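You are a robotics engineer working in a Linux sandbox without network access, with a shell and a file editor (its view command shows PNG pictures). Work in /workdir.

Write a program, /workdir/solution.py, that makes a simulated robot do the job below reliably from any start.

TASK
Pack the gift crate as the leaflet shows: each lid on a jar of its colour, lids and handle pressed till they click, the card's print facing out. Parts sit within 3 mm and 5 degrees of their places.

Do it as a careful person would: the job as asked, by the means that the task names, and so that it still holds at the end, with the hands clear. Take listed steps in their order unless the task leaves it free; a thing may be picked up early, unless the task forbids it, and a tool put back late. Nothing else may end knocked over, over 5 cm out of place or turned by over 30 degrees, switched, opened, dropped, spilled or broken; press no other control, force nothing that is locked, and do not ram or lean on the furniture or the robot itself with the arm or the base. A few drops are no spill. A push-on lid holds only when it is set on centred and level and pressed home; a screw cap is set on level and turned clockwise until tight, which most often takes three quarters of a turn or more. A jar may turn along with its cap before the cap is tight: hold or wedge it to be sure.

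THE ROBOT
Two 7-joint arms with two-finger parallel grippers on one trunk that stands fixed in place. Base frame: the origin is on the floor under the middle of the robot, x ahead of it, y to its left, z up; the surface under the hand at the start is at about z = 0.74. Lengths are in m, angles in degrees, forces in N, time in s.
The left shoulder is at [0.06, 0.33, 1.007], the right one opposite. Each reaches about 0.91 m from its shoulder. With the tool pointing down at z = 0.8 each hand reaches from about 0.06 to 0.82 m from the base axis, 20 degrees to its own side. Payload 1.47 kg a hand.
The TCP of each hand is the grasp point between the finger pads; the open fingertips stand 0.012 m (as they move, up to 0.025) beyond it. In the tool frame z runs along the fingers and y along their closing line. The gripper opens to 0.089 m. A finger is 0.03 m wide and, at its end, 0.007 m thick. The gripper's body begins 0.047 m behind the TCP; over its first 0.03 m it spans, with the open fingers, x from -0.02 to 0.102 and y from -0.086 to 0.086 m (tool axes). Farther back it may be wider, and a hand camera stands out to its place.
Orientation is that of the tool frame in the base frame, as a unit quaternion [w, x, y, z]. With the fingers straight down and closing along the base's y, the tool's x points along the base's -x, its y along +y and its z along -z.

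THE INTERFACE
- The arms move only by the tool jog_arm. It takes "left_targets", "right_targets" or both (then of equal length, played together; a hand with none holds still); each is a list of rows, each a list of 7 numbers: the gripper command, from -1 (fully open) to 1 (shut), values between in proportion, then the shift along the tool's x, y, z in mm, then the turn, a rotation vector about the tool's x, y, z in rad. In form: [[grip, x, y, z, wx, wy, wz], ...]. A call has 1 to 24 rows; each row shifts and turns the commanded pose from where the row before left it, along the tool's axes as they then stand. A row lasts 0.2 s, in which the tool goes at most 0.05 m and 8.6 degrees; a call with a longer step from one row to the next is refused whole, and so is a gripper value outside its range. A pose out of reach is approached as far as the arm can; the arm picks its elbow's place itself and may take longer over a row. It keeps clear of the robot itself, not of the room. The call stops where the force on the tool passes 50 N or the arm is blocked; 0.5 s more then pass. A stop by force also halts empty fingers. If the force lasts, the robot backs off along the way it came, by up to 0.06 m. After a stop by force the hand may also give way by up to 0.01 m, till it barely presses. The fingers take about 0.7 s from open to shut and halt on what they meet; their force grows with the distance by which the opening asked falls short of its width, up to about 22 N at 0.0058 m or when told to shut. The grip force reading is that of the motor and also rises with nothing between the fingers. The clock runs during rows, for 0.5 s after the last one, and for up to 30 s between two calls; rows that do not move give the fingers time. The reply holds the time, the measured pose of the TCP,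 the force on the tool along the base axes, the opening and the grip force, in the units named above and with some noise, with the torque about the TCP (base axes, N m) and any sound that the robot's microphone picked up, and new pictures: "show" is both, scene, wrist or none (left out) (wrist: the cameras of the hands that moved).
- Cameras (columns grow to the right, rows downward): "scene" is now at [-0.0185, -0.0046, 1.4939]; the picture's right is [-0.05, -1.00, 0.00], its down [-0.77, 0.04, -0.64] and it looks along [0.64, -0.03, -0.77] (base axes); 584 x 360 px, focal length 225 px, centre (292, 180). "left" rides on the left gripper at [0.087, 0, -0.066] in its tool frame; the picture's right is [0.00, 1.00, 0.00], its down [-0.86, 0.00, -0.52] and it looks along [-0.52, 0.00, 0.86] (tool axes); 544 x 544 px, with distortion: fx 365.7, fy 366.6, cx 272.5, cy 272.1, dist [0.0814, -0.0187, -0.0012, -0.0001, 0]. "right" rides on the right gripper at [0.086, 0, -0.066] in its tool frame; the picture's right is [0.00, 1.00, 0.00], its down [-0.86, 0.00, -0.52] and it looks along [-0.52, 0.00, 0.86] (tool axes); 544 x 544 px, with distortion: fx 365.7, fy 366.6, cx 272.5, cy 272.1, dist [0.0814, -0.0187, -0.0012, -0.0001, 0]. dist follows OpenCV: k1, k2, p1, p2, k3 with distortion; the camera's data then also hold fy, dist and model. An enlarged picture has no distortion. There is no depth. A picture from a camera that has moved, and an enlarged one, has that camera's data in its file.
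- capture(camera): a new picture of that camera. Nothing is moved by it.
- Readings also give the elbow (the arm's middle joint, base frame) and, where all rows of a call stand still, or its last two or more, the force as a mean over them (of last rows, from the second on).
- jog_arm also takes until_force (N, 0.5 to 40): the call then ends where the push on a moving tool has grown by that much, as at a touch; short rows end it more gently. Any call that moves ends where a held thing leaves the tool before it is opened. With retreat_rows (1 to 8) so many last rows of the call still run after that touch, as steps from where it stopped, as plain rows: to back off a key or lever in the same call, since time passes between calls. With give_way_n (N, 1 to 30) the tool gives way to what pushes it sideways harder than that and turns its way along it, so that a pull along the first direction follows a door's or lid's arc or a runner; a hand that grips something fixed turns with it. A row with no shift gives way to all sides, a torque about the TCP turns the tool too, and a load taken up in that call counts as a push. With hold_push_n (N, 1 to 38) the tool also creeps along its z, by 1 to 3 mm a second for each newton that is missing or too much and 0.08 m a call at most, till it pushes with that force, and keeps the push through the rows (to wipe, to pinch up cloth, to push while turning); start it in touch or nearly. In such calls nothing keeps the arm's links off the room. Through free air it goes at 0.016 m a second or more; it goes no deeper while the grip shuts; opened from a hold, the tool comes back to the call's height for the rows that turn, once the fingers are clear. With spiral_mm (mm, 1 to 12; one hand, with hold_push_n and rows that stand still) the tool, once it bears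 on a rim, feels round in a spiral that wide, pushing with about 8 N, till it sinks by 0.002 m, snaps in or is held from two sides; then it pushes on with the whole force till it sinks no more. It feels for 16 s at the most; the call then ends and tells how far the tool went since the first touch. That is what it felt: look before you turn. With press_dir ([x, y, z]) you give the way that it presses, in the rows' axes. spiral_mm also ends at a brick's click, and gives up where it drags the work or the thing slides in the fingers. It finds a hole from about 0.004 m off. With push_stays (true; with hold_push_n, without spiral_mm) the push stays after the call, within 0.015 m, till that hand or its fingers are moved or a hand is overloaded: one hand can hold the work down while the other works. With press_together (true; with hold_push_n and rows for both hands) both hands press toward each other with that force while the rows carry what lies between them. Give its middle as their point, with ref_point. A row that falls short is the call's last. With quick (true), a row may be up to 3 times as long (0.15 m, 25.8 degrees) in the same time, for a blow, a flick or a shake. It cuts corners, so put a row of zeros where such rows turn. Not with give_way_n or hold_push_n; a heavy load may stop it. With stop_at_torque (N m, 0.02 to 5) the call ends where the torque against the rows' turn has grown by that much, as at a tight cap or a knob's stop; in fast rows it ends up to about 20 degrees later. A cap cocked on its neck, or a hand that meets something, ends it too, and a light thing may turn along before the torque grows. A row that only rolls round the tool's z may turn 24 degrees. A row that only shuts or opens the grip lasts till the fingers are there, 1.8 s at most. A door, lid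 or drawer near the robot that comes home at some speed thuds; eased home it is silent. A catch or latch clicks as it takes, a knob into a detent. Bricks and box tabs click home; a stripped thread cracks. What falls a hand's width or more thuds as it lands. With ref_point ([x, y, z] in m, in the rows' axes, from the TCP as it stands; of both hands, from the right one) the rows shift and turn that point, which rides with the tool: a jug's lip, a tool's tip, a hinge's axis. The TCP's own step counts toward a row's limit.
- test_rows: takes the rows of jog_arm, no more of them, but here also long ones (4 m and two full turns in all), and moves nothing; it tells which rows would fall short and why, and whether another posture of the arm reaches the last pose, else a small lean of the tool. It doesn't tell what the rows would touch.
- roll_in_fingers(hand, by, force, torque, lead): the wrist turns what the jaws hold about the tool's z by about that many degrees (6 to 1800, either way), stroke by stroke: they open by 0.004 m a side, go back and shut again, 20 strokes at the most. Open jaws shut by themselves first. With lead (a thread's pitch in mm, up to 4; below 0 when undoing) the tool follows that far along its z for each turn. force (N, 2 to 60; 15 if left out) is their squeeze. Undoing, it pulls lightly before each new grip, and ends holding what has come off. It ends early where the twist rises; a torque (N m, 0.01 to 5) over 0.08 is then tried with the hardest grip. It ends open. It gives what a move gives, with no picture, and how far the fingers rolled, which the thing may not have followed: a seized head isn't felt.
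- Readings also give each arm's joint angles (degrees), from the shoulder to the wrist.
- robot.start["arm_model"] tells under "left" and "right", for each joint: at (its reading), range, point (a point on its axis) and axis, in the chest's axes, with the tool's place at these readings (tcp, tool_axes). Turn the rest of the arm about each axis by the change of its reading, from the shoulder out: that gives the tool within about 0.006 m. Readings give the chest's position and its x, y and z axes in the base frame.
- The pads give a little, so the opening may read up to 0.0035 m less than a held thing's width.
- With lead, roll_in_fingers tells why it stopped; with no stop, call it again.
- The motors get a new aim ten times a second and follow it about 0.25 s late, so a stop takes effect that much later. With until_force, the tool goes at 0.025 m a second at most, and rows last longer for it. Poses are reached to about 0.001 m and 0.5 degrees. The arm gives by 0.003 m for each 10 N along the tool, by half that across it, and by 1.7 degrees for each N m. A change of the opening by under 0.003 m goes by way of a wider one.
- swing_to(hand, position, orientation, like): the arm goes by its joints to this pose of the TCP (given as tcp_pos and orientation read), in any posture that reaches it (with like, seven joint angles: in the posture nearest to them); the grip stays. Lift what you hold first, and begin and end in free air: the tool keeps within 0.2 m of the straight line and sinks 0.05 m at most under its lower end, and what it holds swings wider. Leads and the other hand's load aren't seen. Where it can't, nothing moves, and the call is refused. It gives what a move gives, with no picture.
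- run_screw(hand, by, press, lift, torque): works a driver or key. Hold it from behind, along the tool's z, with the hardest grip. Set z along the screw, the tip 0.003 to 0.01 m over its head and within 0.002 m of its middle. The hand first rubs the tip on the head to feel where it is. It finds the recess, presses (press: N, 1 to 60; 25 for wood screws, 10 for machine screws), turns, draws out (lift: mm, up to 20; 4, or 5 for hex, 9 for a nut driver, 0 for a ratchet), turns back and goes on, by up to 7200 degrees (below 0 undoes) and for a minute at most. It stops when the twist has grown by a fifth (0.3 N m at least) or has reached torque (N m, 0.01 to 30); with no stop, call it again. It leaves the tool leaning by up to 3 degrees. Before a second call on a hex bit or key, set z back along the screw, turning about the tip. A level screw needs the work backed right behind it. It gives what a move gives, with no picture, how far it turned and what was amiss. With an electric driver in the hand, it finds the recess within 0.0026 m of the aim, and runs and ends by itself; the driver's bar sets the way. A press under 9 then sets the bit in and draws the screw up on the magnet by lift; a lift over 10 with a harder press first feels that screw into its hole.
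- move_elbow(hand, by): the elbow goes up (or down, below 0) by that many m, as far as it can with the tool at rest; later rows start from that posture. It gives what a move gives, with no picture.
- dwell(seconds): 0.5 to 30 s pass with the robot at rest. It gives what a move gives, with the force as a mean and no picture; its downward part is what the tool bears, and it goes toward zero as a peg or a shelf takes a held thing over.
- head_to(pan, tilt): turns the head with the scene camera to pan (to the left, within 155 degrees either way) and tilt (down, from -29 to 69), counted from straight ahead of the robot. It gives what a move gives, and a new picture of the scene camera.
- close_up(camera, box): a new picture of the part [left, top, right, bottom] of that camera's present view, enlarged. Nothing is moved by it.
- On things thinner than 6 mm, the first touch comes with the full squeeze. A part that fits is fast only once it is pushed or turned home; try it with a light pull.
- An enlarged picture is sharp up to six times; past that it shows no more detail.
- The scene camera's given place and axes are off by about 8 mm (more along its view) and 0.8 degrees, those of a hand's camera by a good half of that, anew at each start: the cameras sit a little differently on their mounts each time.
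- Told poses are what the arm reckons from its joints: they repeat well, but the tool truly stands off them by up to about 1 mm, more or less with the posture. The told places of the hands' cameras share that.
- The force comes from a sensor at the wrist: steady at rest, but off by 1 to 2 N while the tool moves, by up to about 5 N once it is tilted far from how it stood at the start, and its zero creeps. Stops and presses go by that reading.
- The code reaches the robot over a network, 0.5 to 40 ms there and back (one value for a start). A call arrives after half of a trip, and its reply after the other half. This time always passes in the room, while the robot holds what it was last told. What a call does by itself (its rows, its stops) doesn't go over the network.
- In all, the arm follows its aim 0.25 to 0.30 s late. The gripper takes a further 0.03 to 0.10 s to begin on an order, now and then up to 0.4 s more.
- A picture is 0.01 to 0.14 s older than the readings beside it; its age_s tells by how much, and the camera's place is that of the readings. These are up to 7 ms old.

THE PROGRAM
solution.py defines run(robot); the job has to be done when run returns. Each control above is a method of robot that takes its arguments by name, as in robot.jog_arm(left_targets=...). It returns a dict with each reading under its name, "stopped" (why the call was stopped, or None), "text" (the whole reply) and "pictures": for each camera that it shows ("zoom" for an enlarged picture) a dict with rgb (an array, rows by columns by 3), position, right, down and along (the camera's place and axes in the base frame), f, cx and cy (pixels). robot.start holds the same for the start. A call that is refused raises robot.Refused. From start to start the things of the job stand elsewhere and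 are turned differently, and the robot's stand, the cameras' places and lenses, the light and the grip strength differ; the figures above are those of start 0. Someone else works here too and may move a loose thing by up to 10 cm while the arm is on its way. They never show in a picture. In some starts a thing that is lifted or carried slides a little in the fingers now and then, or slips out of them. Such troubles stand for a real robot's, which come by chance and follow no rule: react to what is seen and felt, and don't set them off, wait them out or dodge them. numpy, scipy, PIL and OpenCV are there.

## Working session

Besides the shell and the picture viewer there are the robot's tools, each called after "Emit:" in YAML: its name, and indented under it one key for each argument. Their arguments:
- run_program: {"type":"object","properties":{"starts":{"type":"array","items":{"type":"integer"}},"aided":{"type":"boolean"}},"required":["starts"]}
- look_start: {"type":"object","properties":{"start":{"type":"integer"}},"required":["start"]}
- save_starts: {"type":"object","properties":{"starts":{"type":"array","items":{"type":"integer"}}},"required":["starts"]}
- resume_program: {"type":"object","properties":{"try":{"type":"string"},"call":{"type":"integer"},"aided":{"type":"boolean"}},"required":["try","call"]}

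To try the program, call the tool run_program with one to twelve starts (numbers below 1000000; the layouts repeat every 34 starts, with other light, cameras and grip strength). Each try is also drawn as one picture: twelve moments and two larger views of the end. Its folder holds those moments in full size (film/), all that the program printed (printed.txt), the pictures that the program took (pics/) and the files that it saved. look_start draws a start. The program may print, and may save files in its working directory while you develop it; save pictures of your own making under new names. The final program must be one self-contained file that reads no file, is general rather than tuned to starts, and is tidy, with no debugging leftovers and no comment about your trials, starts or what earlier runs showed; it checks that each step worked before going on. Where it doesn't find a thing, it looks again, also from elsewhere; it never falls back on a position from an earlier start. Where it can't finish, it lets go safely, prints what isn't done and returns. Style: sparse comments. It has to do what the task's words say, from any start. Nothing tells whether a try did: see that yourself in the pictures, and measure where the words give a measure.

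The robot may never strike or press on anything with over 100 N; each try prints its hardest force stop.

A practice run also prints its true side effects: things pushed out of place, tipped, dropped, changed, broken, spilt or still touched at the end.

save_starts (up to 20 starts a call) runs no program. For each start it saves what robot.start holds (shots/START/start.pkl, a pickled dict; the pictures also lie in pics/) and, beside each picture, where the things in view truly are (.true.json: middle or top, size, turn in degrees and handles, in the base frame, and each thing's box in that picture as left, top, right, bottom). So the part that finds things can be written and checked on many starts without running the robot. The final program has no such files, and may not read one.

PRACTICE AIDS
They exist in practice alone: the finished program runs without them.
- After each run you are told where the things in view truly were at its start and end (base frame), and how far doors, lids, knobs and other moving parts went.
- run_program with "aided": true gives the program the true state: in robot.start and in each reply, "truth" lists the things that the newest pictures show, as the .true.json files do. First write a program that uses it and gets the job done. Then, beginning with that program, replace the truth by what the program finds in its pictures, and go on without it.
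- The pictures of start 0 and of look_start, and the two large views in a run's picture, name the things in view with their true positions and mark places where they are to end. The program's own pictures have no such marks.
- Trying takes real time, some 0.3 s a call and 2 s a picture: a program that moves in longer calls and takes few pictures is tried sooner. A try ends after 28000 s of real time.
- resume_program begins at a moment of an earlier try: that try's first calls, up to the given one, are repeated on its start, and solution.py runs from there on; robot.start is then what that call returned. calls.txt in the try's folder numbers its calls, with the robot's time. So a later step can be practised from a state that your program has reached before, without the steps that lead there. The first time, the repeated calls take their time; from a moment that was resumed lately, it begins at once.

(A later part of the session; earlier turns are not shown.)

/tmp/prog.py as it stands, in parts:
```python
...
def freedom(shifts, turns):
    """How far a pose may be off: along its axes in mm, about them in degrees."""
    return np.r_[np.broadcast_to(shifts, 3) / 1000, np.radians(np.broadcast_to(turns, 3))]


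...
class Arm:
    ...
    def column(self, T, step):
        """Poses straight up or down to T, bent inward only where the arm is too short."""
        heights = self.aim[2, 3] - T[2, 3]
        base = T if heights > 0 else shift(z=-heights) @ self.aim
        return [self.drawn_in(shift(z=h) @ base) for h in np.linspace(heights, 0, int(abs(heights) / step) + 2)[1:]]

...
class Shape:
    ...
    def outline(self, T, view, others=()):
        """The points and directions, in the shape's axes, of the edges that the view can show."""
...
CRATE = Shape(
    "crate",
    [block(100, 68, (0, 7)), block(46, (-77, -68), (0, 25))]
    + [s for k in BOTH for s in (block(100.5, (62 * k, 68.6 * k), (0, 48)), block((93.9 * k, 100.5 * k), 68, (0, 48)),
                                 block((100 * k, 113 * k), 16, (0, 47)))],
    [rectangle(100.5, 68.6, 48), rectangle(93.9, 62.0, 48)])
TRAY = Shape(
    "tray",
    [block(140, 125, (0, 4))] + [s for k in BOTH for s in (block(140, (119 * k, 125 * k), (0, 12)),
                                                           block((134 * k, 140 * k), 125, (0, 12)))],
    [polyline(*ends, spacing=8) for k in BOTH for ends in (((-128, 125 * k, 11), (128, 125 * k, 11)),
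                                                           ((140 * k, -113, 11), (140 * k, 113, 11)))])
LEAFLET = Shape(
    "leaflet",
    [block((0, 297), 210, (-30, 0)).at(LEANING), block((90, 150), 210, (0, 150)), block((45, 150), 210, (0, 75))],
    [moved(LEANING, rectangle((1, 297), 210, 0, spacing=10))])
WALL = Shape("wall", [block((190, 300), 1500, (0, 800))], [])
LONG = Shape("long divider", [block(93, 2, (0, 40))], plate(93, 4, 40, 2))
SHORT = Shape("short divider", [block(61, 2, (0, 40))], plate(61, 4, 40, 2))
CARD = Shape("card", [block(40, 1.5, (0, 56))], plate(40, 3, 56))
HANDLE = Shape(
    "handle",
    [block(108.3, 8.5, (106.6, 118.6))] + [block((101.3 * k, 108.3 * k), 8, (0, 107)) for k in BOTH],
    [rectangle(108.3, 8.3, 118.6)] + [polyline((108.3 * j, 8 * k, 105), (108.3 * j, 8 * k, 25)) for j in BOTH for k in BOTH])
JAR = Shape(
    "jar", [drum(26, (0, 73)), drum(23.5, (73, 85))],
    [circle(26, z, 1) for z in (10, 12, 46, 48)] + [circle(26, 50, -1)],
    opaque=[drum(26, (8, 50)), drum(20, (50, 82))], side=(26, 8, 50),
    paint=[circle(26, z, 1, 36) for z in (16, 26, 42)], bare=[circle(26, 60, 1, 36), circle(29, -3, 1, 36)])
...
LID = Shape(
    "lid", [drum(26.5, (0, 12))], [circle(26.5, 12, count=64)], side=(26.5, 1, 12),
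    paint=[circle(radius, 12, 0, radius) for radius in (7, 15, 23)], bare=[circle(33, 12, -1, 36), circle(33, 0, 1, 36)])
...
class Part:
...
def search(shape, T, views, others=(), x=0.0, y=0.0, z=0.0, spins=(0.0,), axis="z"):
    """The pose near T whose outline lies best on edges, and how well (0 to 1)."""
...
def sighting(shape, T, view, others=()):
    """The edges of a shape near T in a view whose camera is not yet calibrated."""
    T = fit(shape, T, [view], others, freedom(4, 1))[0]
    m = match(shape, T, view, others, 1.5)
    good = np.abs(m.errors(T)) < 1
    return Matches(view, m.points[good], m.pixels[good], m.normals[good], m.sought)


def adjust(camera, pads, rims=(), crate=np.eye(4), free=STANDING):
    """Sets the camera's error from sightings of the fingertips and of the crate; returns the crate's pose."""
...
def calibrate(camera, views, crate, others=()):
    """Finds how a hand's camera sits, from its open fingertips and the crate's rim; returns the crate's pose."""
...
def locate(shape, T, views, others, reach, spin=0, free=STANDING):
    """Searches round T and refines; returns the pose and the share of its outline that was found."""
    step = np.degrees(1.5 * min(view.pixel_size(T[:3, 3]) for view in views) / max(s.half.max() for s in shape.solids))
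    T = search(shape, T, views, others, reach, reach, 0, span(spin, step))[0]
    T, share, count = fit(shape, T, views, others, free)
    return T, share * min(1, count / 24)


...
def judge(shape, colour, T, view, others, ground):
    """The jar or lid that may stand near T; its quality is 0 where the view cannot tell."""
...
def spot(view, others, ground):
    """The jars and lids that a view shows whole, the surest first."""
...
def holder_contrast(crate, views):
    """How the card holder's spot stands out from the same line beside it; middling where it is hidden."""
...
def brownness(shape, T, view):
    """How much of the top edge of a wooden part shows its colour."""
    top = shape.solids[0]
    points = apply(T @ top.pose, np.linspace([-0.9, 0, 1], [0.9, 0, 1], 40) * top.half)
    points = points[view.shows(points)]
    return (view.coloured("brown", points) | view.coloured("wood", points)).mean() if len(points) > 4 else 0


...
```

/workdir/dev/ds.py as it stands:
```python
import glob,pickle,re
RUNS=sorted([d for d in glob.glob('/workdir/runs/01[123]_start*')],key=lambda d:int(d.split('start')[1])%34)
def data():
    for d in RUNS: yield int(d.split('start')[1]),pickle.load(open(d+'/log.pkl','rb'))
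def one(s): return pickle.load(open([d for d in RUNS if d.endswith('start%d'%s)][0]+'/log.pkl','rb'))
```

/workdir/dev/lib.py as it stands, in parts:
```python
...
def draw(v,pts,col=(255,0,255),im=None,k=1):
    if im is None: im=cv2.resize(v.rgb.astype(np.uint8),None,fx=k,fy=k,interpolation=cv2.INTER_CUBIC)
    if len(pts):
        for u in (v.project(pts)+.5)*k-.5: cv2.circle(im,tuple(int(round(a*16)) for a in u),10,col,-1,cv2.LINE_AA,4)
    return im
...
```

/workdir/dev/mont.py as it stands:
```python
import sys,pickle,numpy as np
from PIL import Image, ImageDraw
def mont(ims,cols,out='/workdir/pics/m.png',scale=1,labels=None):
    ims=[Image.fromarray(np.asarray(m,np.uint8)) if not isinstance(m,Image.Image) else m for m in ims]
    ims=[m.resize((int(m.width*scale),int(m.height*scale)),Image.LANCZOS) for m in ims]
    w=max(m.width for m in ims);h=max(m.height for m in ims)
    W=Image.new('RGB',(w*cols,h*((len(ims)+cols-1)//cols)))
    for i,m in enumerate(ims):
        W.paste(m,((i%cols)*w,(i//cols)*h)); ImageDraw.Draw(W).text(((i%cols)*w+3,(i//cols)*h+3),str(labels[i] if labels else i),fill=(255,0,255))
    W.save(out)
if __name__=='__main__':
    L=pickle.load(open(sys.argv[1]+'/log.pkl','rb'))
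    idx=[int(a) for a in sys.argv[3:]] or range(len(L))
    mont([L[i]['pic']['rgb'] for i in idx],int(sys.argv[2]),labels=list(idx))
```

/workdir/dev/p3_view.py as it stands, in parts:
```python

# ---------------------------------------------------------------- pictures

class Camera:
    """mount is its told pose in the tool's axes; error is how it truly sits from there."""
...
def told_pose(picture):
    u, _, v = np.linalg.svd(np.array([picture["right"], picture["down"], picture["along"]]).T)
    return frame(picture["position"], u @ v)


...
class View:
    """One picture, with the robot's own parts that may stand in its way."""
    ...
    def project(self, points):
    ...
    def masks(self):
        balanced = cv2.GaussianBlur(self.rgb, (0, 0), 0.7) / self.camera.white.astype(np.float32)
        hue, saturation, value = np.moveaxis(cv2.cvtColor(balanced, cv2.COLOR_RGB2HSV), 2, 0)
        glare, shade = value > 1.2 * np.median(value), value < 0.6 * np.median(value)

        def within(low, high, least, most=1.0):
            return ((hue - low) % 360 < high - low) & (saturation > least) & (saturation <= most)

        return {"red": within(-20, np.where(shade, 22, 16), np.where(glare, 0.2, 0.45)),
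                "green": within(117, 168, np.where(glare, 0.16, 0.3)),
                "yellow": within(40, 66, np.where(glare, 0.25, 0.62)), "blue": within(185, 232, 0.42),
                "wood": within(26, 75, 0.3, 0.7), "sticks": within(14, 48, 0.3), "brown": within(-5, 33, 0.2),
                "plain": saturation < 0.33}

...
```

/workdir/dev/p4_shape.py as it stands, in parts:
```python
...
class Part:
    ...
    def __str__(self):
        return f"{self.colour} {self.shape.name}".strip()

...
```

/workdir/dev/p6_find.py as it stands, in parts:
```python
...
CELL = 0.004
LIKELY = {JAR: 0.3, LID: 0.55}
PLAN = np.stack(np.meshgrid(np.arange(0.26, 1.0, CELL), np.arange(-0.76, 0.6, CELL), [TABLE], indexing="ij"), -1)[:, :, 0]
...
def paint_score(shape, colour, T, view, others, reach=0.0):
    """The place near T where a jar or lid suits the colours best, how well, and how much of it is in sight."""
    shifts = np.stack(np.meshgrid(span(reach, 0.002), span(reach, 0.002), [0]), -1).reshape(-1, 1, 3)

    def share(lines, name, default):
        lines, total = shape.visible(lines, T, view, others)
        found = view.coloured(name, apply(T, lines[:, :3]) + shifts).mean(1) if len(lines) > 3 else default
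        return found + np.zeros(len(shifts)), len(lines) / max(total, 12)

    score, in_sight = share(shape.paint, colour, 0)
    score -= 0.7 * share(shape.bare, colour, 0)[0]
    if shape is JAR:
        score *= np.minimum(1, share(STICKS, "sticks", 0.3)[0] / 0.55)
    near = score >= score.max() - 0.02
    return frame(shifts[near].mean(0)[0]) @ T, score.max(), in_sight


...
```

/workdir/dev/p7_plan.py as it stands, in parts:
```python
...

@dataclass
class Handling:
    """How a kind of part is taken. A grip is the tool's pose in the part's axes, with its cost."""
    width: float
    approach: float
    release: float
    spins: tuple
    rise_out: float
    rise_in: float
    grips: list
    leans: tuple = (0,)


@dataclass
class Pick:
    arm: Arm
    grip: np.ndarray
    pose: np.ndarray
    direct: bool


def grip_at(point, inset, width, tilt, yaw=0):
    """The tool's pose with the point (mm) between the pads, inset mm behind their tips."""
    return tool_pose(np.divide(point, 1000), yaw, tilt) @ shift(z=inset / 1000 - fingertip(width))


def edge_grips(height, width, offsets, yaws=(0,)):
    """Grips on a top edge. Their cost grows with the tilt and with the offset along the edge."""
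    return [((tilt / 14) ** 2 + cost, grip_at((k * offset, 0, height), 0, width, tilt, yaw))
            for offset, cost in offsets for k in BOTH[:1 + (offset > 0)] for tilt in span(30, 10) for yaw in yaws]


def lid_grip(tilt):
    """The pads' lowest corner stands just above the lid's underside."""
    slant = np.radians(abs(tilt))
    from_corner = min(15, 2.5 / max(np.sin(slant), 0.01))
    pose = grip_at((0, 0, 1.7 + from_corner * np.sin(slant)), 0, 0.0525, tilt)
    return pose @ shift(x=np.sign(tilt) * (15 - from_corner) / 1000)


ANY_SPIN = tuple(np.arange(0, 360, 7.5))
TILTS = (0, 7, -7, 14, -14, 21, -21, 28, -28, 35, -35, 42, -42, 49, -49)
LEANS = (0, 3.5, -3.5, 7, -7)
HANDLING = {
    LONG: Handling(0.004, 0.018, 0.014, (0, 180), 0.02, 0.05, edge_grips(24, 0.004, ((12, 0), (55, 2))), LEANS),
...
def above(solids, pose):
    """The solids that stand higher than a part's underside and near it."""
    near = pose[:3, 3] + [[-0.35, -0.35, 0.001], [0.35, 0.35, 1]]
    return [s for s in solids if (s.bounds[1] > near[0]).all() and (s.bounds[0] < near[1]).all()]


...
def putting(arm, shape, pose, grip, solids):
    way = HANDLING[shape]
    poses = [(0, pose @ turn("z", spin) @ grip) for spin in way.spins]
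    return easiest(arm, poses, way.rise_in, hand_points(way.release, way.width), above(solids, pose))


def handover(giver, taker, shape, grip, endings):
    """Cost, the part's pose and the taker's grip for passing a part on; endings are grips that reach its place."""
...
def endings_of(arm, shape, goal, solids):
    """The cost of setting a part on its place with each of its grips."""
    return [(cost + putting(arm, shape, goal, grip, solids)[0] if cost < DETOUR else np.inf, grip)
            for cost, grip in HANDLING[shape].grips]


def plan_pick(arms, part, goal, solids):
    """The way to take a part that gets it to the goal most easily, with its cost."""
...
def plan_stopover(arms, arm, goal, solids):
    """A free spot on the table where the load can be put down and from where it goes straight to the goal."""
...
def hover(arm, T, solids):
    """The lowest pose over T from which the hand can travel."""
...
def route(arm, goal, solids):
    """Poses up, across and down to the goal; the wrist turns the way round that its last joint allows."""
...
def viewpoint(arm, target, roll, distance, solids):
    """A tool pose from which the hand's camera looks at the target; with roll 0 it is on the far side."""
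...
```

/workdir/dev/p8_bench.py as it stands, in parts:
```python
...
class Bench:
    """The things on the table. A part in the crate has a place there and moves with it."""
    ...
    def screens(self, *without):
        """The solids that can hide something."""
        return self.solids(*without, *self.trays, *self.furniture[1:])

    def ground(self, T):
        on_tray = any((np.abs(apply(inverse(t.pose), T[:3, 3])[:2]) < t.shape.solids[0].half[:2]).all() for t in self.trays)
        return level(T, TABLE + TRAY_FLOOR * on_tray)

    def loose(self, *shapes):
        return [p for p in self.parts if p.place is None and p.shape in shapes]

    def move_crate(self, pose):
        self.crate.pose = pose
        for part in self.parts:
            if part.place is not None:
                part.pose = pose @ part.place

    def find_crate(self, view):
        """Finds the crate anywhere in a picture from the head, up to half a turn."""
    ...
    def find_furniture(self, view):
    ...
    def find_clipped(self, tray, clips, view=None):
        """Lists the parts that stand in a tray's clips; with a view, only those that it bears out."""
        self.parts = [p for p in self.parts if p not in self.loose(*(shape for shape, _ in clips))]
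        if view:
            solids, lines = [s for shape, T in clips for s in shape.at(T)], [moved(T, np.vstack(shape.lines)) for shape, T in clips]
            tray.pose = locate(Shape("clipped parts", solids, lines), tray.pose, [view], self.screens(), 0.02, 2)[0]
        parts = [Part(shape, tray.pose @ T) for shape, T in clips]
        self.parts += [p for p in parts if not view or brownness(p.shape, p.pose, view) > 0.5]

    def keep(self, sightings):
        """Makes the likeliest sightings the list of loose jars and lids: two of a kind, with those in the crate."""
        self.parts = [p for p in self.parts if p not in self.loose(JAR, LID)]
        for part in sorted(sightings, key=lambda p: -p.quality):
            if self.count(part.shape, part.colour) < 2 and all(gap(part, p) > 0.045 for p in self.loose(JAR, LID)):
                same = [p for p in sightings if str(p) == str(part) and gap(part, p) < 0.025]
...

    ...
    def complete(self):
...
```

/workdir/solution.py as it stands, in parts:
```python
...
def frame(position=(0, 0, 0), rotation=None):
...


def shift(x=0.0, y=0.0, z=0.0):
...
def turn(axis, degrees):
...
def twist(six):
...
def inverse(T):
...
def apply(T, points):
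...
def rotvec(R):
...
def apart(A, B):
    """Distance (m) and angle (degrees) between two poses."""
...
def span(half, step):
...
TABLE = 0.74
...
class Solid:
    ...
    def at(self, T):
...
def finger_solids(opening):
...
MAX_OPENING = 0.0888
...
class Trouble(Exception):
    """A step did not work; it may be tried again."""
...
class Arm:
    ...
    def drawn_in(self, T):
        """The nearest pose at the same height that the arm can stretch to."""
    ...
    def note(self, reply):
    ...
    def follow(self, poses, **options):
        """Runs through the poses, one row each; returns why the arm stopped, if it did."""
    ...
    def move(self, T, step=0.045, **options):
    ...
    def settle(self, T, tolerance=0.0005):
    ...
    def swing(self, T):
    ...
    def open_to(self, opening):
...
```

```bash
cd /workdir/dev; sed -i 's/"brown": within(-5, 33, 0.2),/"brown": within(-5, 33, np.where(glare, 0.1, 0.2)),/' p3_view.py; sed -i 's/p.pose, view) > 0.5\]/p.pose, view) > 0.2]/' p8_bench.py
cat > p9_task.py <<'E'


# ---------------------------------------------------------------- the job

@dataclass(eq=False)
class Place:
    """Where the leaflet puts a part, in the crate's axes; the card holder is on the crate's -y side."""
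    shape: Shape
    pose: np.ndarray
    colour: str = ""
    under: "Place" = None
    part: Part = None
    done: bool = False

    def __str__(self):
        return f"{self.colour} {self.shape.name}".strip()


ON_JAR = shift(z=0.076)
TABLE_AREA = (0.27, 0.97), (-0.66, 0.46)
TILES = list(itertools.product(((0.27, 0.64), (0.53, 0.97)), ((-0.70, -0.05), (-0.17, 0.50))))
NOOKS = [(0.62, -0.55), (0.80, -0.10), (0.84, -0.38), (0.84, 0.25), (0.62, 0.02), (0.42, -0.35), (0.42, 0.30), (0.42, -0.02)]
IN_FINGERS = freedom((4, 0.1, 4), (0.1, 4, 0.1))
TOUCH = 4
SPARE_TRIES = 6


def leaflet_steps():
    jars = [Place(JAR, shift(u, v, 0.007), colour) for colour, u in zip(COLOURS, (-0.064, 0, 0.064)) for v in (-0.032, 0.032)]
    return [[Place(LONG, shift(z=0.007))],
            [Place(SHORT, shift(0.032 * k, 0, 0.007) @ ACROSS) for k in BOTH],
            jars,
            [Place(LID, jar.pose @ ON_JAR, jar.colour, jar) for jar in jars],
            [Place(HANDLE, shift(z=0.0158))],
            [Place(CARD, shift(0, -0.0711, 0.012))]]


class Packer:
    def __init__(self, robot):
        self.robot, self.bench, self.steps = robot, Bench(), leaflet_steps()
        readings = dict(robot.start)
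        self.arms = [Arm(robot, side, readings) for side in ("left", "right")]
        for arm in self.arms:
            arm.camera = Camera(arm.side, inverse(arm.pose) @ told_pose(robot.start["pictures"][arm.side]))
        self.head, self.overview = Camera("scene"), None

    # ---- getting about

    def park(self, *arms):
        for arm in arms or self.arms:
            if apart(arm.pose, arm.rest)[0] > 0.02:
                if self.bench.crate:
                    self.rise(arm)
                    arm.follow(route(arm, arm.rest, self.bench.solids()))
                arm.swing(arm.rest)

    def rise(self, arm):
        arm.follow(arm.column(hover(arm, arm.aim, self.bench.solids()), 0.02))

    def travel(self, arm, T, alone=True):
        """Takes the hand to a pose over T."""
        if alone:
            self.park(self.other(arm))
        solids = self.bench.solids()
        stopped = arm.follow(route(arm, hover(arm, T, solids), solids))
        self.check_hold(arm)
        if stopped:
            raise Trouble(f"the {arm.side} arm stopped on its way: {stopped}")

    def other(self, arm):
        return self.arms[arm is self.arms[0]]

    def check_hold(self, arm):
        if arm.load and arm.opening < 0.5 * HANDLING[arm.load.shape].width:
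            lost, arm.load = arm.load, None
            raise Trouble(f"the {lost} slipped out of the fingers")

    # ---- looking

    def look(self, arm):
        arm.note(self.robot.dwell(seconds=0.5))
        self.check_hold(arm)
        picture = arm.note(self.robot.capture(camera=arm.side))["pictures"][arm.side]
        return View(arm.camera, picture, [s.at(arm.pose) for s in finger_solids(arm.opening)], arm.pose)

    def look_at(self, arm, target, roll=20, distance=0.40):
        self.travel(arm, viewpoint(arm, np.array(target), roll, distance, self.bench.solids()))
        return self.look(arm)

    def zoom(self, x, y):
        """An enlarged picture of a stretch of the table."""
        uv = self.overview.project(np.array(list(itertools.product(x, y, (TABLE, TABLE + 0.09)))))
        box = np.clip([uv.min(0), uv.max(0)], 0, self.overview.size).astype(int).ravel().tolist()
        return View(self.head, self.robot.close_up(camera="scene", box=box)["pictures"]["zoom"])

    def get_bearings(self, pan):
        """Finds the crate and what stands round it, and calibrates the three cameras on it."""
        bench = self.bench
        self.park()
        self.overview = View(Camera("scene"), self.robot.head_to(pan=pan, tilt=52.0)["pictures"]["scene"])
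        whole = self.zoom(*TABLE_AREA)
        bench.find_crate(whole)
        bench.find_furniture(whole)
        for tray, clips in zip(bench.trays, CLIPS):
            bench.find_clipped(tray, clips)
        seen = []
        for arm in self.arms[::-1]:
            views = [self.look_at(arm, bench.crate.pose[:3, 3] + [0, 0, 0.04], roll, distance)
                     for roll, distance in ((130, 0.30), (75, 0.22), (0, 0.26), (-85, 0.24))]
            bench.crate.pose = calibrate(arm.camera, views, bench.crate.pose)
            seen += views
        bench.crate.pose = max((bench.crate.pose @ turn("z", k) for k in (0, 180)), key=lambda T: holder_contrast(T, seen))
        near = search(CRATE, bench.crate.pose, [whole], (), 0.03, 0.03, 0, span(3, 1))[0]
        adjust(self.head, [], [sighting(CRATE, near, whole)], bench.crate.pose, np.zeros(6))
        bench.find_furniture(whole)

    def survey(self):
        """Looks for all loose parts: from the head, then with the hands until none is missing."""
        bench, sightings = self.bench, []

        def take_in(view):
            sightings.extend(spot(view, bench.screens(*bench.loose(JAR, LID)), bench.ground))
            bench.keep(sightings)

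        self.park()
        tiles = [self.zoom(*tile) for tile in TILES]
        for arm, tray, clips in zip(self.arms, bench.trays, CLIPS):
            waiting = [clip for clip in clips if any(p.shape is clip[0] and not p.part for step in self.steps for p in step)]
            if waiting:
                tiles.append(self.look_at(arm, apply(tray.pose, (0.07, 0, 0))))
                bench.find_clipped(tray, waiting, tiles[-1])
        for view in tiles:
            take_in(view)
        for x, y in NOOKS:
            if not bench.complete():
                take_in(self.look_at(self.arms[int(y < -0.05)], (x, y, TABLE), 0, 0.34))

    def confirm(self, part, view):
        """Measures a loose part from close by."""
        others = self.bench.screens(part)
        if part.shape.side:
            seen = judge(part.shape, part.colour, part.pose, view, others, self.bench.ground)
            T, found = seen.pose, seen.quality > LIKELY[part.shape]
        else:
            T = search(part.shape, part.pose, [view], others, 0.004, 0.004, 0, span(1, 0.5))[0]
            T, share, _ = fit(part.shape, T, [view], others)
            found = share > 0.5 and brownness(part.shape, T, view) > 0.2
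        if not found:
            raise Trouble(f"the {part} is not where it was")
        part.pose = T

    def measure_crate(self, arm, view):
        bench = self.bench
        others = bench.screens(bench.crate) + (arm.load.shape.at(arm.pose @ arm.grasp) if arm.load else [])
        T, share = locate(CRATE, bench.crate.pose, [view], others, 0.004, 1)
        if share < 0.6:
            raise Trouble("the crate is not where it was")
        bench.move_crate(T)

    def measure_load(self, arm, view):
        pass

    def measure_packed(self, arm, part, view):
        others = self.bench.screens(part) + (arm.load.shape.at(arm.pose @ arm.grasp) if arm.load else [])
        T, share = locate(part.shape, part.pose, [view], others, 0.004)
        if share > 0.5:
            part.pose, part.place = T, inverse(self.bench.crate.pose) @ T
        return share > 0.5

    # ---- handling

    def goal(self, place):
        return place.under.part.pose @ ON_JAR if place.under else self.bench.crate.pose @ place.pose

    def lower(self, arm, T, force=TOUCH, step=0.004):
        stopped = arm.follow(arm.column(T, step), until_force=force)
        self.check_hold(arm)
        return stopped

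    def fetch(self, part, goal, pick):
        """Picks a part up, after a look at it from just above."""
        for _ in range(4):
            arm, planned = pick.arm, pick.pose
            self.travel(arm, planned)
            arm.open_to(MAX_OPENING)
            self.confirm(part, self.look(arm))
            pick = plan_pick(self.arms, part, goal, self.bench.solids(part))[1]
            if not pick:
                raise Trouble(f"the {part} cannot be reached")
            if pick.arm is arm and np.less(apart(pick.pose, planned), (0.012, 25)).all():
                self.grip(arm, part, pick.pose, pick.grip)
                arm.follow(arm.column(shift(z=HANDLING[part.shape].rise_out) @ arm.aim, 0.008))
                self.rise(arm)
                self.check_hold(arm)
                return pick
        raise Trouble(f"the {part} was not seen steadily")

    def grip(self, arm, part, T, grip):
        way = HANDLING[part.shape]
        arm.open_to(way.approach)
        arm.move(arm.drawn_in(shift(z=max(0, arm.aim[2, 3] - T[2, 3])) @ T))
        for height in (way.rise_out + 0.005, 0):
            if self.lower(arm, shift(z=height) @ T):
                raise Trouble(f"the fingers met something over the {part}")
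            arm.settle(shift(z=height) @ T)
        self.shut(arm, part, T, grip)
        self.bench.parts.remove(part)

    def shut(self, arm, part, T, grip):
        way, off = HANDLING[part.shape], inverse(arm.pose) @ T
        arm.open_to(0)
        if abs(arm.opening - way.width) > 0.0022:
            arm.open_to(way.approach)
            raise Trouble(f"the fingers did not close on the {part}")
        arm.load, arm.grasp = part, twist(np.r_[off[:3, 3], rotvec(off)] * [1, 0, 1, 0, 1, 0]) @ inverse(grip)

    def let_go(self, arm, pose, in_crate):
        part, arm.load = arm.load, None
        arm.open_to(HANDLING[part.shape].release)
        part.pose, part.place = pose, inverse(self.bench.crate.pose) @ pose if in_crate else None
        arm.follow(arm.column(shift(z=0.045) @ arm.aim, 0.01))
        self.bench.parts.append(part)
        self.rise(arm)
        return part

    def line_up(self, arm, goal, measure):
        """Brings the load over its goal and looks; returns the tool's pose with the load at the goal."""
        T = None
        for _ in range(5):
            before, T = T, putting(arm, arm.load.shape, goal(), inverse(arm.grasp), self.bench.solids())[1]
            if T is None:
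                raise Trouble(f"the {arm.load} cannot be brought to its place")
            if before is not None and np.less(apart(before, T), (0.008, 10)).all():
                return T
            self.travel(arm, T)
            view = self.look(arm)
            self.measure_load(arm, view)
            measure(view)
        raise Trouble(f"the {arm.load} could not be lined up")

    def stop_over(self, arm, goal):
        spot_ = plan_stopover(self.arms, arm, goal, self.bench.solids())
        T = self.line_up(arm, lambda: spot_, lambda view: None)
        arm.move(arm.drawn_in(shift(z=arm.aim[2, 3] - T[2, 3]) @ T))
        if self.lower(arm, shift(z=0.006) @ T):
            raise Trouble("something is in the way on the table")
        self.lower(arm, shift(z=-0.004) @ T, 2.5, 0.001)
        return self.let_go(arm, self.bench.ground(arm.pose @ arm.grasp), False)

    def hand_over(self, giver, goal):
        taker, part = self.other(giver), giver.load
        way, solids = HANDLING[part.shape], self.bench.solids()
        plan = handover(giver, taker, part.shape, inverse(giver.grasp), endings_of(taker, part.shape, goal, solids))[1]
        if not plan:
            raise Trouble(f"the {part} cannot be handed over")
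        pose, grip = plan
        self.travel(giver, pose @ inverse(giver.grasp))
        giver.settle(pose @ inverse(giver.grasp))
        self.measure_load(giver, self.look(giver))
        T = giver.pose @ giver.grasp @ grip
        self.travel(taker, shift(y=0.12 * taker.sign) @ T @ shift(z=-0.05), alone=False)
        taker.open_to(way.approach)
        taker.settle(T @ shift(z=-0.04))
        if taker.move(T, step=0.004, until_force=TOUCH):
            raise Trouble(f"the fingers met the {part}")
        taker.settle(T)
        self.shut(taker, part, T, grip)
        giver.load = None
        giver.open_to(way.approach)
        giver.move(giver.aim @ shift(z=-0.04), step=0.01)
        giver.move(shift(y=0.12 * giver.sign) @ giver.aim)
        return taker

    def seat(self, arm, place):
        """Sets the load on its place and presses it home."""
        def measure(view):
            self.measure_crate(arm, view)
            if place.under:
                self.measure_packed(arm, place.under.part, view)

        way = HANDLING[place.shape]
        T = self.line_up(arm, lambda: self.goal(place), measure)
        arm.move(arm.drawn_in(shift(z=arm.aim[2, 3] - T[2, 3]) @ T))
        axes = (T @ arm.grasp)[:3, :3]
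        for offset in way.feelers:
            aim = frame(axes @ [*offset, 0] / 1000) @ T
            mouth = shift(z=way.entry + 0.004) @ aim
            if arm.aim[2, 3] > mouth[2, 3] + 0.003 and self.lower(arm, mouth):
                raise Trouble(f"the {place} met something on its way down")
            arm.settle(mouth, 0.0004)
            arm.heard = ""
            if not self.lower(arm, shift(z=0.005) @ aim, way.press, 0.002):
                self.lower(arm, shift(z=-0.004) @ aim, way.press, 0.001)
            short = arm.pose[2, 3] - T[2, 3]
            print(place, offset, f"short {short * 1000:.1f}", arm.heard)
            if short < 0.002 and ("snap" in arm.heard or not way.clicks):
                return
            arm.follow(arm.column(mouth, 0.008))
        raise Trouble(f"the {place} would not go home")

    def pack(self, places):
        """Fills the one of the places that is best filled next."""
        bench = self.bench
        for place in sorted(places, key=lambda p: -np.linalg.norm(self.goal(p)[:2, 3] - self.arms[0].shoulder[:2])):
            plans = [(*plan_pick(self.arms, part, self.goal(place), bench.solids(part)), part)
                     for part in bench.loose(place.shape) if part.colour == place.colour]
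            _, pick, part = min(plans, key=lambda plan: plan[0], default=(0, None, None))
            if pick:
                break
        else:
            raise Trouble(f"no {places[0].shape.name} is in sight and in reach")
        pick = self.fetch(part, self.goal(place), pick)
        arm = pick.arm
        if not pick.direct and part.shape.side:
            self.stop_over(arm, self.goal(place))
            return
        if not pick.direct:
            arm = self.hand_over(arm, self.goal(place))
        self.seat(arm, place)
        place.part = self.let_go(arm, self.goal(place), True)
        arm.open_to(MAX_OPENING)
        view = self.look(arm)
        self.measure_crate(arm, view)
        self.measure_packed(arm, part, view)
        print(place, "off", np.round((part.place - place.pose)[:3, 3] * 1000, 1))
        place.done = True

    def work(self):
        self.get_bearings(-6.0)
        self.survey()
        for step in self.steps:
            while places := [p for p in step if not p.done]:
                self.pack(places)
        self.park()


def run(robot):
    Packer(robot).work()
E
python - <<'E'
s=open('p7_plan.py').read()
a=s.index('HANDLING = {');b=s.index('NO_WAY')
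s=s[:a]+'''ALONG = ((0, 0), (1.5, 0), (-1.5, 0), (0, 1.5), (0, -1.5), (3, 0), (-3, 0), (5, 0), (-5, 0))
AROUND = ((0, 0), (1.5, 0), (-1.5, 0), (0, 1.5), (0, -1.5), (3, 0), (-3, 0))
HANDLING = {
    LONG: Handling(edge_grips(24, 0.004, ((12, 0), (55, 2))), (0, 180), ALONG, width=0.004, approach=0.018,
                   release=0.014, rise_out=0.02, rise_in=0.05, entry=0.041, leans=LEANS),
    SHORT: Handling(edge_grips(24, 0.004, ((26, 0), (38, 1))), (0, 180), ALONG, width=0.004, approach=0.018,
                    release=0.014, rise_out=0.02, rise_in=0.05, entry=0.041, leans=LEANS),
    CARD: Handling(edge_grips(46, 0.003, ((0, 0), (31, 0.5)), (0, 180)), (0,), ALONG, width=0.003, approach=0.018,
                   release=0.011, rise_out=0.02, rise_in=0.06, entry=0.036, leans=LEANS),
    HANDLE: Handling(edge_grips(99, 0.018, ((0, 0), (55, 3))), (0, 180), ALONG, width=0.018, approach=0.036,
                     release=0.030, rise_out=0.03, rise_in=0.06, entry=0.032, press=10, clicks=True),
    JAR: Handling([((tilt / 10) ** 2, grip_at((0, 0, 61), 11, 0.0515, tilt)) for tilt in TILTS], ANY_SPIN, AROUND,
                  width=0.0515, approach=0.070, release=0.062, rise_out=0.04, rise_in=0.095, entry=0.041, press=3),
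    LID: Handling([((tilt / 8) ** 2, lid_grip(tilt)) for tilt in TILTS], ANY_SPIN, AROUND, width=0.0525,
                  approach=0.068, release=0.062, rise_out=0.012, rise_in=0.03, entry=0.009, press=8, clicks=True)}
'''+s[b:]
a=s.index('    width: float');b=s.index('@dataclass\nclass Pick')
s=s[:a]+'''    grips: list
    spins: tuple        # turns about the upright that leave the part the same
    feelers: tuple      # offsets (mm) to try where it does not go in
    width: float
    approach: float     # opening on the way down to it
    release: float
    rise_out: float     # straight lift out of its spot
    rise_in: float      # straight descent into its place
    entry: float        # height over its place at which it first meets it
    press: float = 5
    clicks: bool = False
    leans: tuple = (0,)


'''+s[b:]
open('p7_plan.py','w').write(s)
E
cat > dbg.py <<'E'


# ---- dev only
import pickle, time, traceback
_LOG=[];_calls=[0]
class _Spy:
    def __init__(s,r): s._r=r;s.start=r.start;s.Refused=r.Refused;s.last=None
    def __getattr__(s,n):
        f=getattr(s._r,n)
        def g(**k):
            r=f(**k);_calls[0]+=1;s.last=r
            if r.get('stopped') or r.get('heard'): print(f'    [{_calls[0]}] {n} t={r["t"]}',str(r.get('stopped'))[:70],r.get('heard',''))
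            return r
        return g
_look=Packer.look
def _look2(self,arm):
    v=_look(self,arm);r=self.robot.last
    _LOG.append(dict(call=_calls[0],tag=traceback.extract_stack()[-2].name,side=arm.side,pic=r['pictures'][arm.side],tool=arm.pose,opening=arm.opening,mount=arm.camera.mount,error=arm.camera.error.copy(),white=arm.camera.white,
        load=arm.load and (arm.load.shape.name,arm.load.colour),grasp=arm.grasp,truth=r.get('truth'),joints=arm.readings[arm.side+'_joint angles'],crate=self.bench.crate.pose,parts=[(p.shape.name,p.colour,p.pose,p.place) for p in self.bench.parts+self.bench.trays+self.bench.furniture]))
    return v
Packer.look=_look2
_run=run
def run(robot):
    t=time.process_time()
    try: _run(_Spy(robot))
    except Exception: print(f'[{_calls[0]}]',traceback.format_exc()[-900:])
    print(f'calls {_calls[0]} cpu {time.process_time()-t:.0f}')
    pickle.dump(_LOG,open('log.pkl','wb'))
E
cat > build.sh <<'E'
#!/bin/sh
cd /workdir/dev; cat p[0-9]_*.py > ../solution.py; [ "$1" = dbg ] && cat dbg.py >> ../solution.py; python -m py_compile ../solution.py && wc -l ../solution.py
E
chmod +x build.sh; ./build.sh dbg
```

```text
1435 ../solution.py
```

Emit:
run_program:
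  starts: [11]
  aided: true

```text
start 11: the program ran to its end; ended at 285 s after 187 calls; force stops 0; side effects: none; picture: runs/014_start11/film.png
truly, at the start (base frame, m): gift crate middle [0.59, -0.06, 0.764], turned -90.0 degrees; long divider middle [0.728, 0.22, 0.766], turned -90.0 degrees; short divider middle [0.654, 0.22, 0.766], turned 0.0 degrees; short divider middle [0.691, 0.22, 0.766], turned 0.0 degrees; chilli jar middle [0.605, 0.136, 0.786], turned 26.0 degrees; chilli jar middle [0.793, 0.286, 0.782], turned 39.0 degrees; celery jar middle [0.355, 0.198, 0.782], turned -130.0 degrees; celery jar middle [0.367, 0.082, 0.782], turned -160.0 degrees; cheese jar middle [0.589, 0.314, 0.786], turned 157.0 degrees; cheese jar middle [0.543, 0.225, 0.786], turned 22.0 degrees; gift card middle [0.732, -0.304, 0.774], turned -90.0 degrees; red lid middle [0.514, -0.346, 0.75], turned -90.0 degrees; red lid middle [0.456, 0.001, 0.746], turned 114.0 degrees; green lid middle [0.396, -0.428, 0.746], turned -83.0 degrees; green lid middle [0.664, -0.315, 0.75], turned 6.0 degrees; yellow lid middle [0.714, -0.102, 0.746], turned -172.0 degrees
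truly, at the end (base frame, m): gift crate middle [0.59, -0.06, 0.764], turned -90.0 degrees; long divider middle [0.595, -0.06, 0.767], turned -90.0 degrees; short divider middle [0.595, -0.092, 0.767], turned 90.0 degrees; short divider middle [0.594, -0.028, 0.767], turned 90.0 degrees; chilli jar middle [0.605, 0.136, 0.786], turned 26.0 degrees; chilli jar middle [0.793, 0.286, 0.782], turned 39.0 degrees; celery jar middle [0.355, 0.198, 0.782], turned -130.0 degrees; celery jar middle [0.367, 0.082, 0.782], turned -160.0 degrees; cheese jar middle [0.589, 0.314, 0.786], turned 157.0 degrees; cheese jar middle [0.627, -0.125, 0.789], turned -38.0 degrees; red lid middle [0.514, -0.346, 0.75], turned -90.0 degrees; red lid middle [0.456, 0.001, 0.746], turned 114.0 degrees; green lid middle [0.396, -0.428, 0.746], turned -83.0 degrees; green lid middle [0.664, -0.315, 0.75], turned 6.0 degrees; yellow lid middle [0.714, -0.102, 0.746], turned -172.0 degrees; jar tray middle [0.61, 0.22, 0.75], turned -90.0 degrees
    [77] jog_arm t=130.3 stopped in row 9 (left hand): the force on the tool changed by as much 
long divider (0, 0) short -0.0 
long divider off [ 3.   0.2 -0. ]
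    [109] jog_arm t=175.2 stopped in row 10 (left hand): the force on the tool changed by as muc 
short divider (0, 0) short -0.2 
short divider off [-0.2  0.2  0. ]
    [145] jog_arm t=223.8 stopped in row 9 (left hand): the force on the tool changed by as much 
short divider (0, 0) short -0.3 
short divider off [0.1 0.  0. ]
    [174] jog_arm t=264.7 stopped in row 10 (left hand): the force on the tool changed by as muc 
yellow jar (0, 0) short -0.3 
yellow jar off [-0.3  0.6  0. ]
[187] Traceback (most recent call last):
  File "solution.py", line 1432, in run
    try: _run(_Spy(robot))
         ~~~~^^^^^^^^^^^^^
  File "solution.py", line 1407, in run
    Packer(robot).work()
    ~~~~~~~~~~~~~~~~~~^^
  File "solution.py", line 1402, in work
    self.pack(places)
    ~~~~~~~~~^^^^^^^^
  File "solution.py", line 1381, in pack
    pick = self.fetch(part, self.goal(place), pick)
  File "solution.py", line 1255, in fetch
    self.confirm(part, self.look(arm))
    ~~~~~~~~~~~~^^^^^^^^^^^^^^^^^^^^^^
  File "solution.py", line 1218, in confirm
    raise Trouble(f"the {part} is not where it was")
<run_path>.Trouble: the green jar is not where it was

calls 187 cpu 21
```

```bash
cd /workdir/dev; cat >> lib.py <<'E'
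SH={s.name:s for s in(CRATE,TRAY,LEAFLET,WALL,LONG,SHORT,CARD,HANDLE,JAR,LID)}
def runlog(name): return pickle.load(open(glob.glob(f'/workdir/runs/{name}*')[0]+'/log.pkl','rb'))
def view_of(e):
    c=Camera(e['side'],e['mount']);c.error=e['error'];c.white=e['white']
    return View(c,e['pic'],[s.at(e['tool']) for s in finger_solids(e['opening'])],e['tool'])
def bench_of(e):
    B=Bench();B.crate=Part(CRATE,e['crate'])
    for n,c,T,pl in e['parts']:
        p=Part(SH[n],T,c,place=pl);(B.trays if n=='tray' else B.furniture if n in('leaflet','wall') else B.parts).append(p)
    return B
def overlay(e,k=1,load=True):
    v=view_of(e);B=bench_of(e);im=None;own=SH[e['load'][0]].at(e['tool']@e['grasp']) if e['load'] else []
    for p in [B.crate]+B.parts:
        im=draw(v,apply(p.pose,p.shape.outline(p.pose,v,B.screens(p)+own)[0]),(255,0,255),im,k)
    if e['load'] and load:
        T=e['tool']@e['grasp'];im=draw(v,apply(T,SH[e['load'][0]].outline(T,v)[0]),(0,255,255),im,k)
    return im
E
cat > v.py <<'E'
from lib import *
L=runlog(sys.argv[1]);idx=[int(a) for a in sys.argv[3:]]
if not idx:
    for i,e in enumerate(L):print(i,e['call'],e['tag'],e['side'][0],e['load'] or '',end=' | ')
else: mont([overlay(L[i]) for i in idx],int(sys.argv[2]),labels=[f"{i} {L[i]['tag']}" for i in idx])
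E
python v.py 014; python v.py 014 3 -12 -11 -10 -4 -3 -1
```

```text
0 7 look_at r  | 1 10 look_at r  | 2 13 look_at r  | 3 16 look_at r  | 4 22 look_at l  | 5 25 look_at l  | 6 28 look_at l  | 7 31 look_at l  | 8 41 look_at l  | 9 47 look_at r  | 10 54 fetch l  | 11 69 line_up l ('long divider', '') | 12 83 pack l  | 13 87 fetch l  | 14 101 line_up l ('short divider', '') | 15 115 pack l  | 16 119 fetch l  | 17 137 line_up l ('short divider', '') | 18 151 pack l  | 19 155 fetch l  | 20 169 line_up l ('jar', 'yellow') | 21 180 pack l  | 22 187 fetch r  | 
```

View /workdir/pics/m.png

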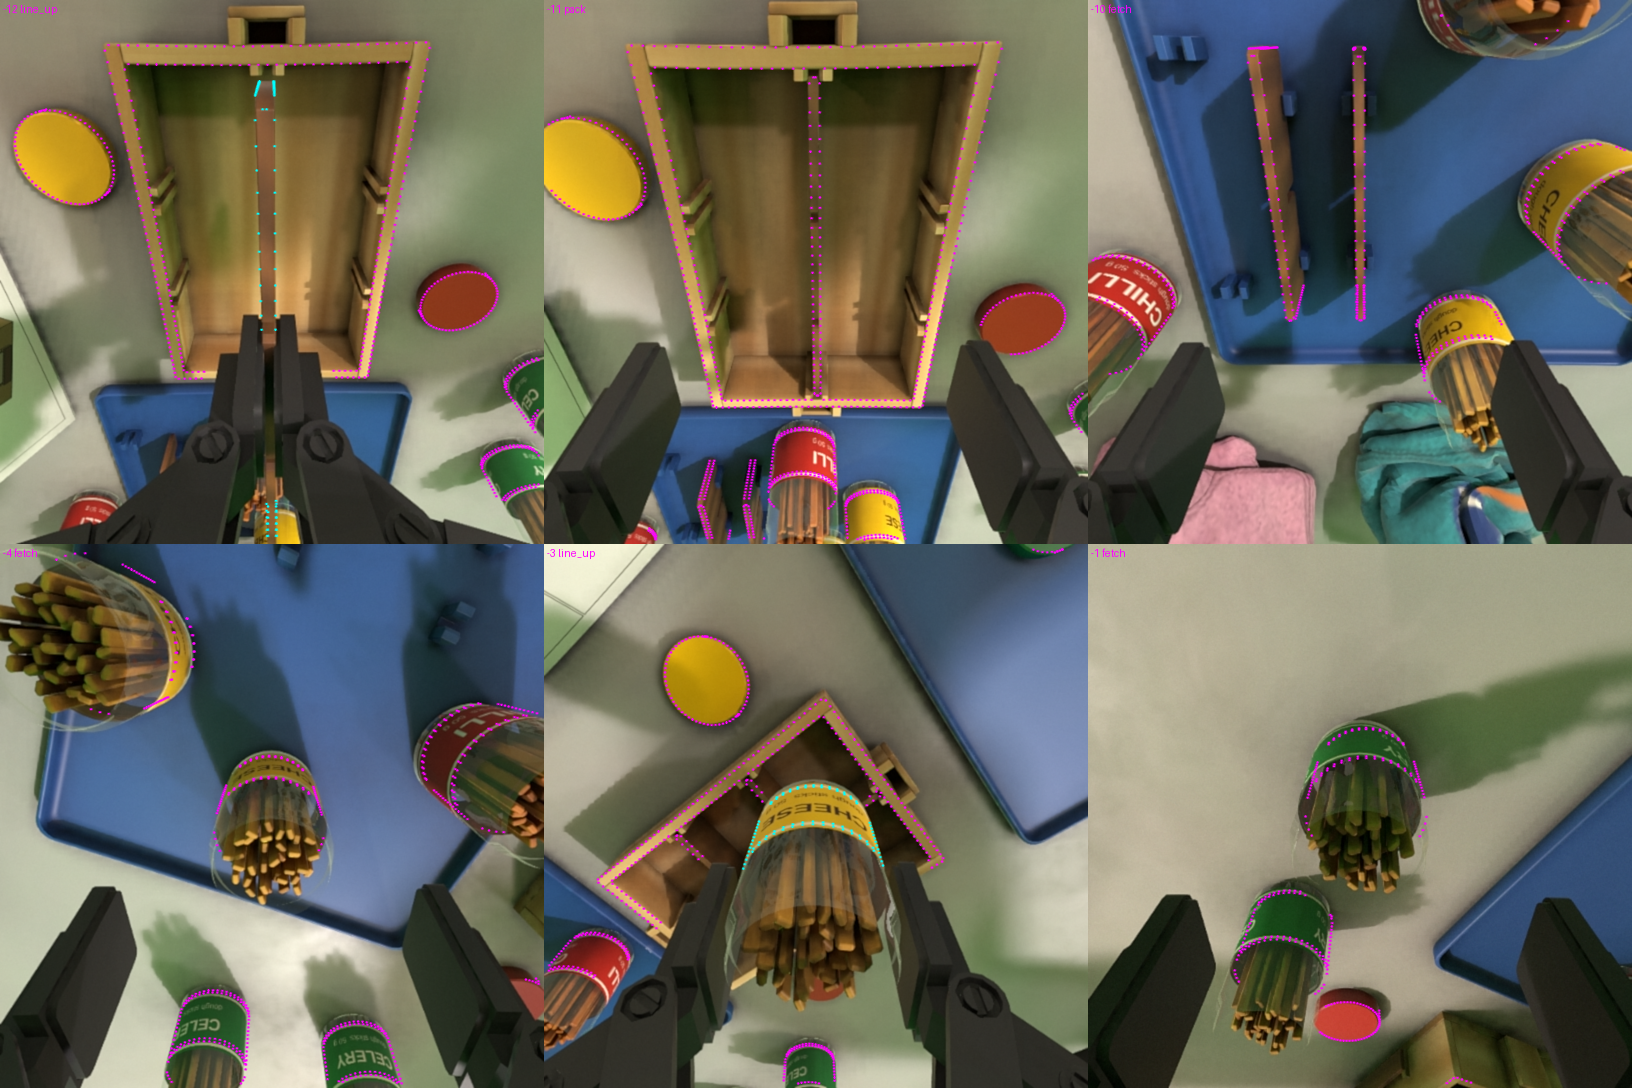

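```bash
cd /workdir/dev; python - <<'E'
s=open('p6_find.py').read()
s=s.replace('''score *= np.minimum(1, share(STICKS, "sticks", 0.3)[0] / 0.55)''','''score *= np.minimum(1, 0.5 + share(STICKS, "sticks", 0.3)[0])''')
s=s.replace("LIKELY = {JAR: 0.3, LID: 0.55}","LIKELY = {JAR: 0.35, LID: 0.55}")
open('p6_find.py','w').write(s)
s=open('p9_task.py').read()
s=s.replace('''            seen = judge(part.shape, part.colour, part.pose, view, others, self.bench.ground)
            T, found = seen.pose, seen.quality > LIKELY[part.shape]
''','''            T, share = locate(part.shape, part.pose, [view], others, 0.008)
            found = share > 0.6 and paint_score(part.shape, part.colour, T, view, others)[1] > 0.1
            T = frame(T[:3, 3])
''')
s=s.replace('''                arm.swing(arm.rest)
''','''                if not arm.load:
                    arm.swing(arm.rest)
''')
a=s.index('    def pack(self')
s=s[:a]+'''    def choose(self, places):
        """The place to fill next, far ones first, with the part for it and the way to take that."""
        bench = self.bench
        for place in sorted(places, key=lambda p: -np.linalg.norm(self.goal(p)[:2, 3] - self.arms[0].shoulder[:2])):
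            plans = [(*plan_pick(self.arms, part, self.goal(place), bench.solids(part)), part)
                     for part in bench.loose(place.shape) if part.colour == place.colour]
            _, pick, part = min(plans, key=lambda plan: plan[0], default=(0, None, None))
            if pick:
                return place, part, pick
        raise Trouble(f"no {places[0].shape.name} is in sight and in reach")

    def pack(self, places):
        arm = next((arm for arm in self.arms if arm.load), None)
        if arm:
            place = self.bound_for
            direct = putting(arm, place.shape, self.goal(place), inverse(arm.grasp), self.bench.solids())[1] is not None
        else:
            place, part, pick = self.choose(places)
            self.bound_for = place
            pick = self.fetch(part, self.goal(place), pick)
            arm, direct = pick.arm, pick.direct
        if not direct and place.shape.side:
            self.stop_over(arm, self.goal(place))
            return
        if not direct:
            arm = self.hand_over(arm, self.goal(place))
        self.seat(arm, place)
        place.part = self.let_go(arm, self.goal(place), True)
        place.done = True
        arm.open_to(MAX_OPENING)
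        view = self.look(arm)
        self.measure_crate(arm, view)
        if place.shape.side:
            self.measure_packed(arm, place.part, view)
            print(place, "off", np.round((place.part.place - place.pose)[:2, 3] * 1000, 1))

    def recover(self):
        bench = self.bench
        self.park()
        whole = self.zoom(*TABLE_AREA)
        T, share = locate(CRATE, bench.crate.pose, [whole], bench.screens(bench.crate), 0.004, 1)
        if share < 0.7:
            packed = [s for p in bench.parts if p.place is not None for s in p.solids]
            T = locate(CRATE, bench.crate.pose, [whole], packed, 0.12, 40)[0]
        bench.move_crate(T)
        self.survey()

    def work(self):
        self.get_bearings(-6.0)
        self.survey()
        for step in self.steps:
            troubles = 0
            while places := [p for p in step if not p.done]:
                try:
                    self.pack(places)
                except Trouble as trouble:
                    print(f"Trying again: {trouble}.")
                    troubles += 1
                    if troubles > SPARE_TRIES:
                        raise
                    self.recover()
        self.park()


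def run(robot):
    Packer(robot).work()
'''
s=s.replace('''        self.head, self.overview = Camera("scene"), None
''','''        self.head = Camera("scene")
        self.overview = self.bound_for = None
''').replace("SPARE_TRIES = 6","SPARE_TRIES = 2").replace('''            print(place, offset, f"short {short * 1000:.1f}", arm.heard)
''','''            if any(offset) or abs(short) > 0.001: print(place, offset, f"short {short * 1000:.1f}", arm.heard)
''').replace('''            print(place, "off"''','''            if np.linalg.norm((place.part.place - place.pose)[:2, 3]) > 0.0012: print(place, "off"''')
open('p9_task.py','w').write(s)
s=open('dbg.py').read()
s=s.replace("if r.get('stopped') or r.get('heard'): print(","if (r.get('stopped') and 'changed by as much' not in r['stopped']) or r.get('heard','snap')!='snap': print(").replace("[:70]","[:110]")
s=s.replace("_look=Packer.look","_print=print\ndef print(*a): _print(f'[{_calls[0]}|{len(_LOG)}]',*a)\n_look=Packer.look").replace("f'    [{_calls[0]}] {n} t=","f'    {n} t=").replace("print(f'[{_calls[0]}]',traceback.format_exc()[-900:])","print(traceback.format_exc()[-500:])")
open('dbg.py','w').write(s)
E
./build.sh dbg; (python t6.py 0 1 2 3 4 5 6 7 8 9 > /tmp/a.txt &  python t6.py 44 45 46 47 14 49 50 51 52 53 > /tmp/b.txt; wait); cat /tmp/a.txt /tmp/b.txt | tr -d "'" | grep -v 'FP \[\] noscene \[\] none \[\] weak \[\]'
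```

```text
1468 ../solution.py
0 unl 3 FP [] noscene [red jar] none [] weak []
6 unl 3 FP [(2, yellow lid, [0.59, 0.3], 0.57), (9, yellow jar, [0.64, -0.12], 0.36)] noscene [] none [] weak []
7 unl 4 FP [] noscene [] none [] weak [(yellow jar, 0.37)]
46 unl 1 FP [] noscene [green lid] none [(green lid, [0.68, -0.55])] weak []
47 unl 2 FP [] noscene [] none [] weak [(red jar, 0.46)]
14 unl 4 FP [(2, yellow lid, [0.58, 0.21], 0.61)] noscene [] none [] weak []
```

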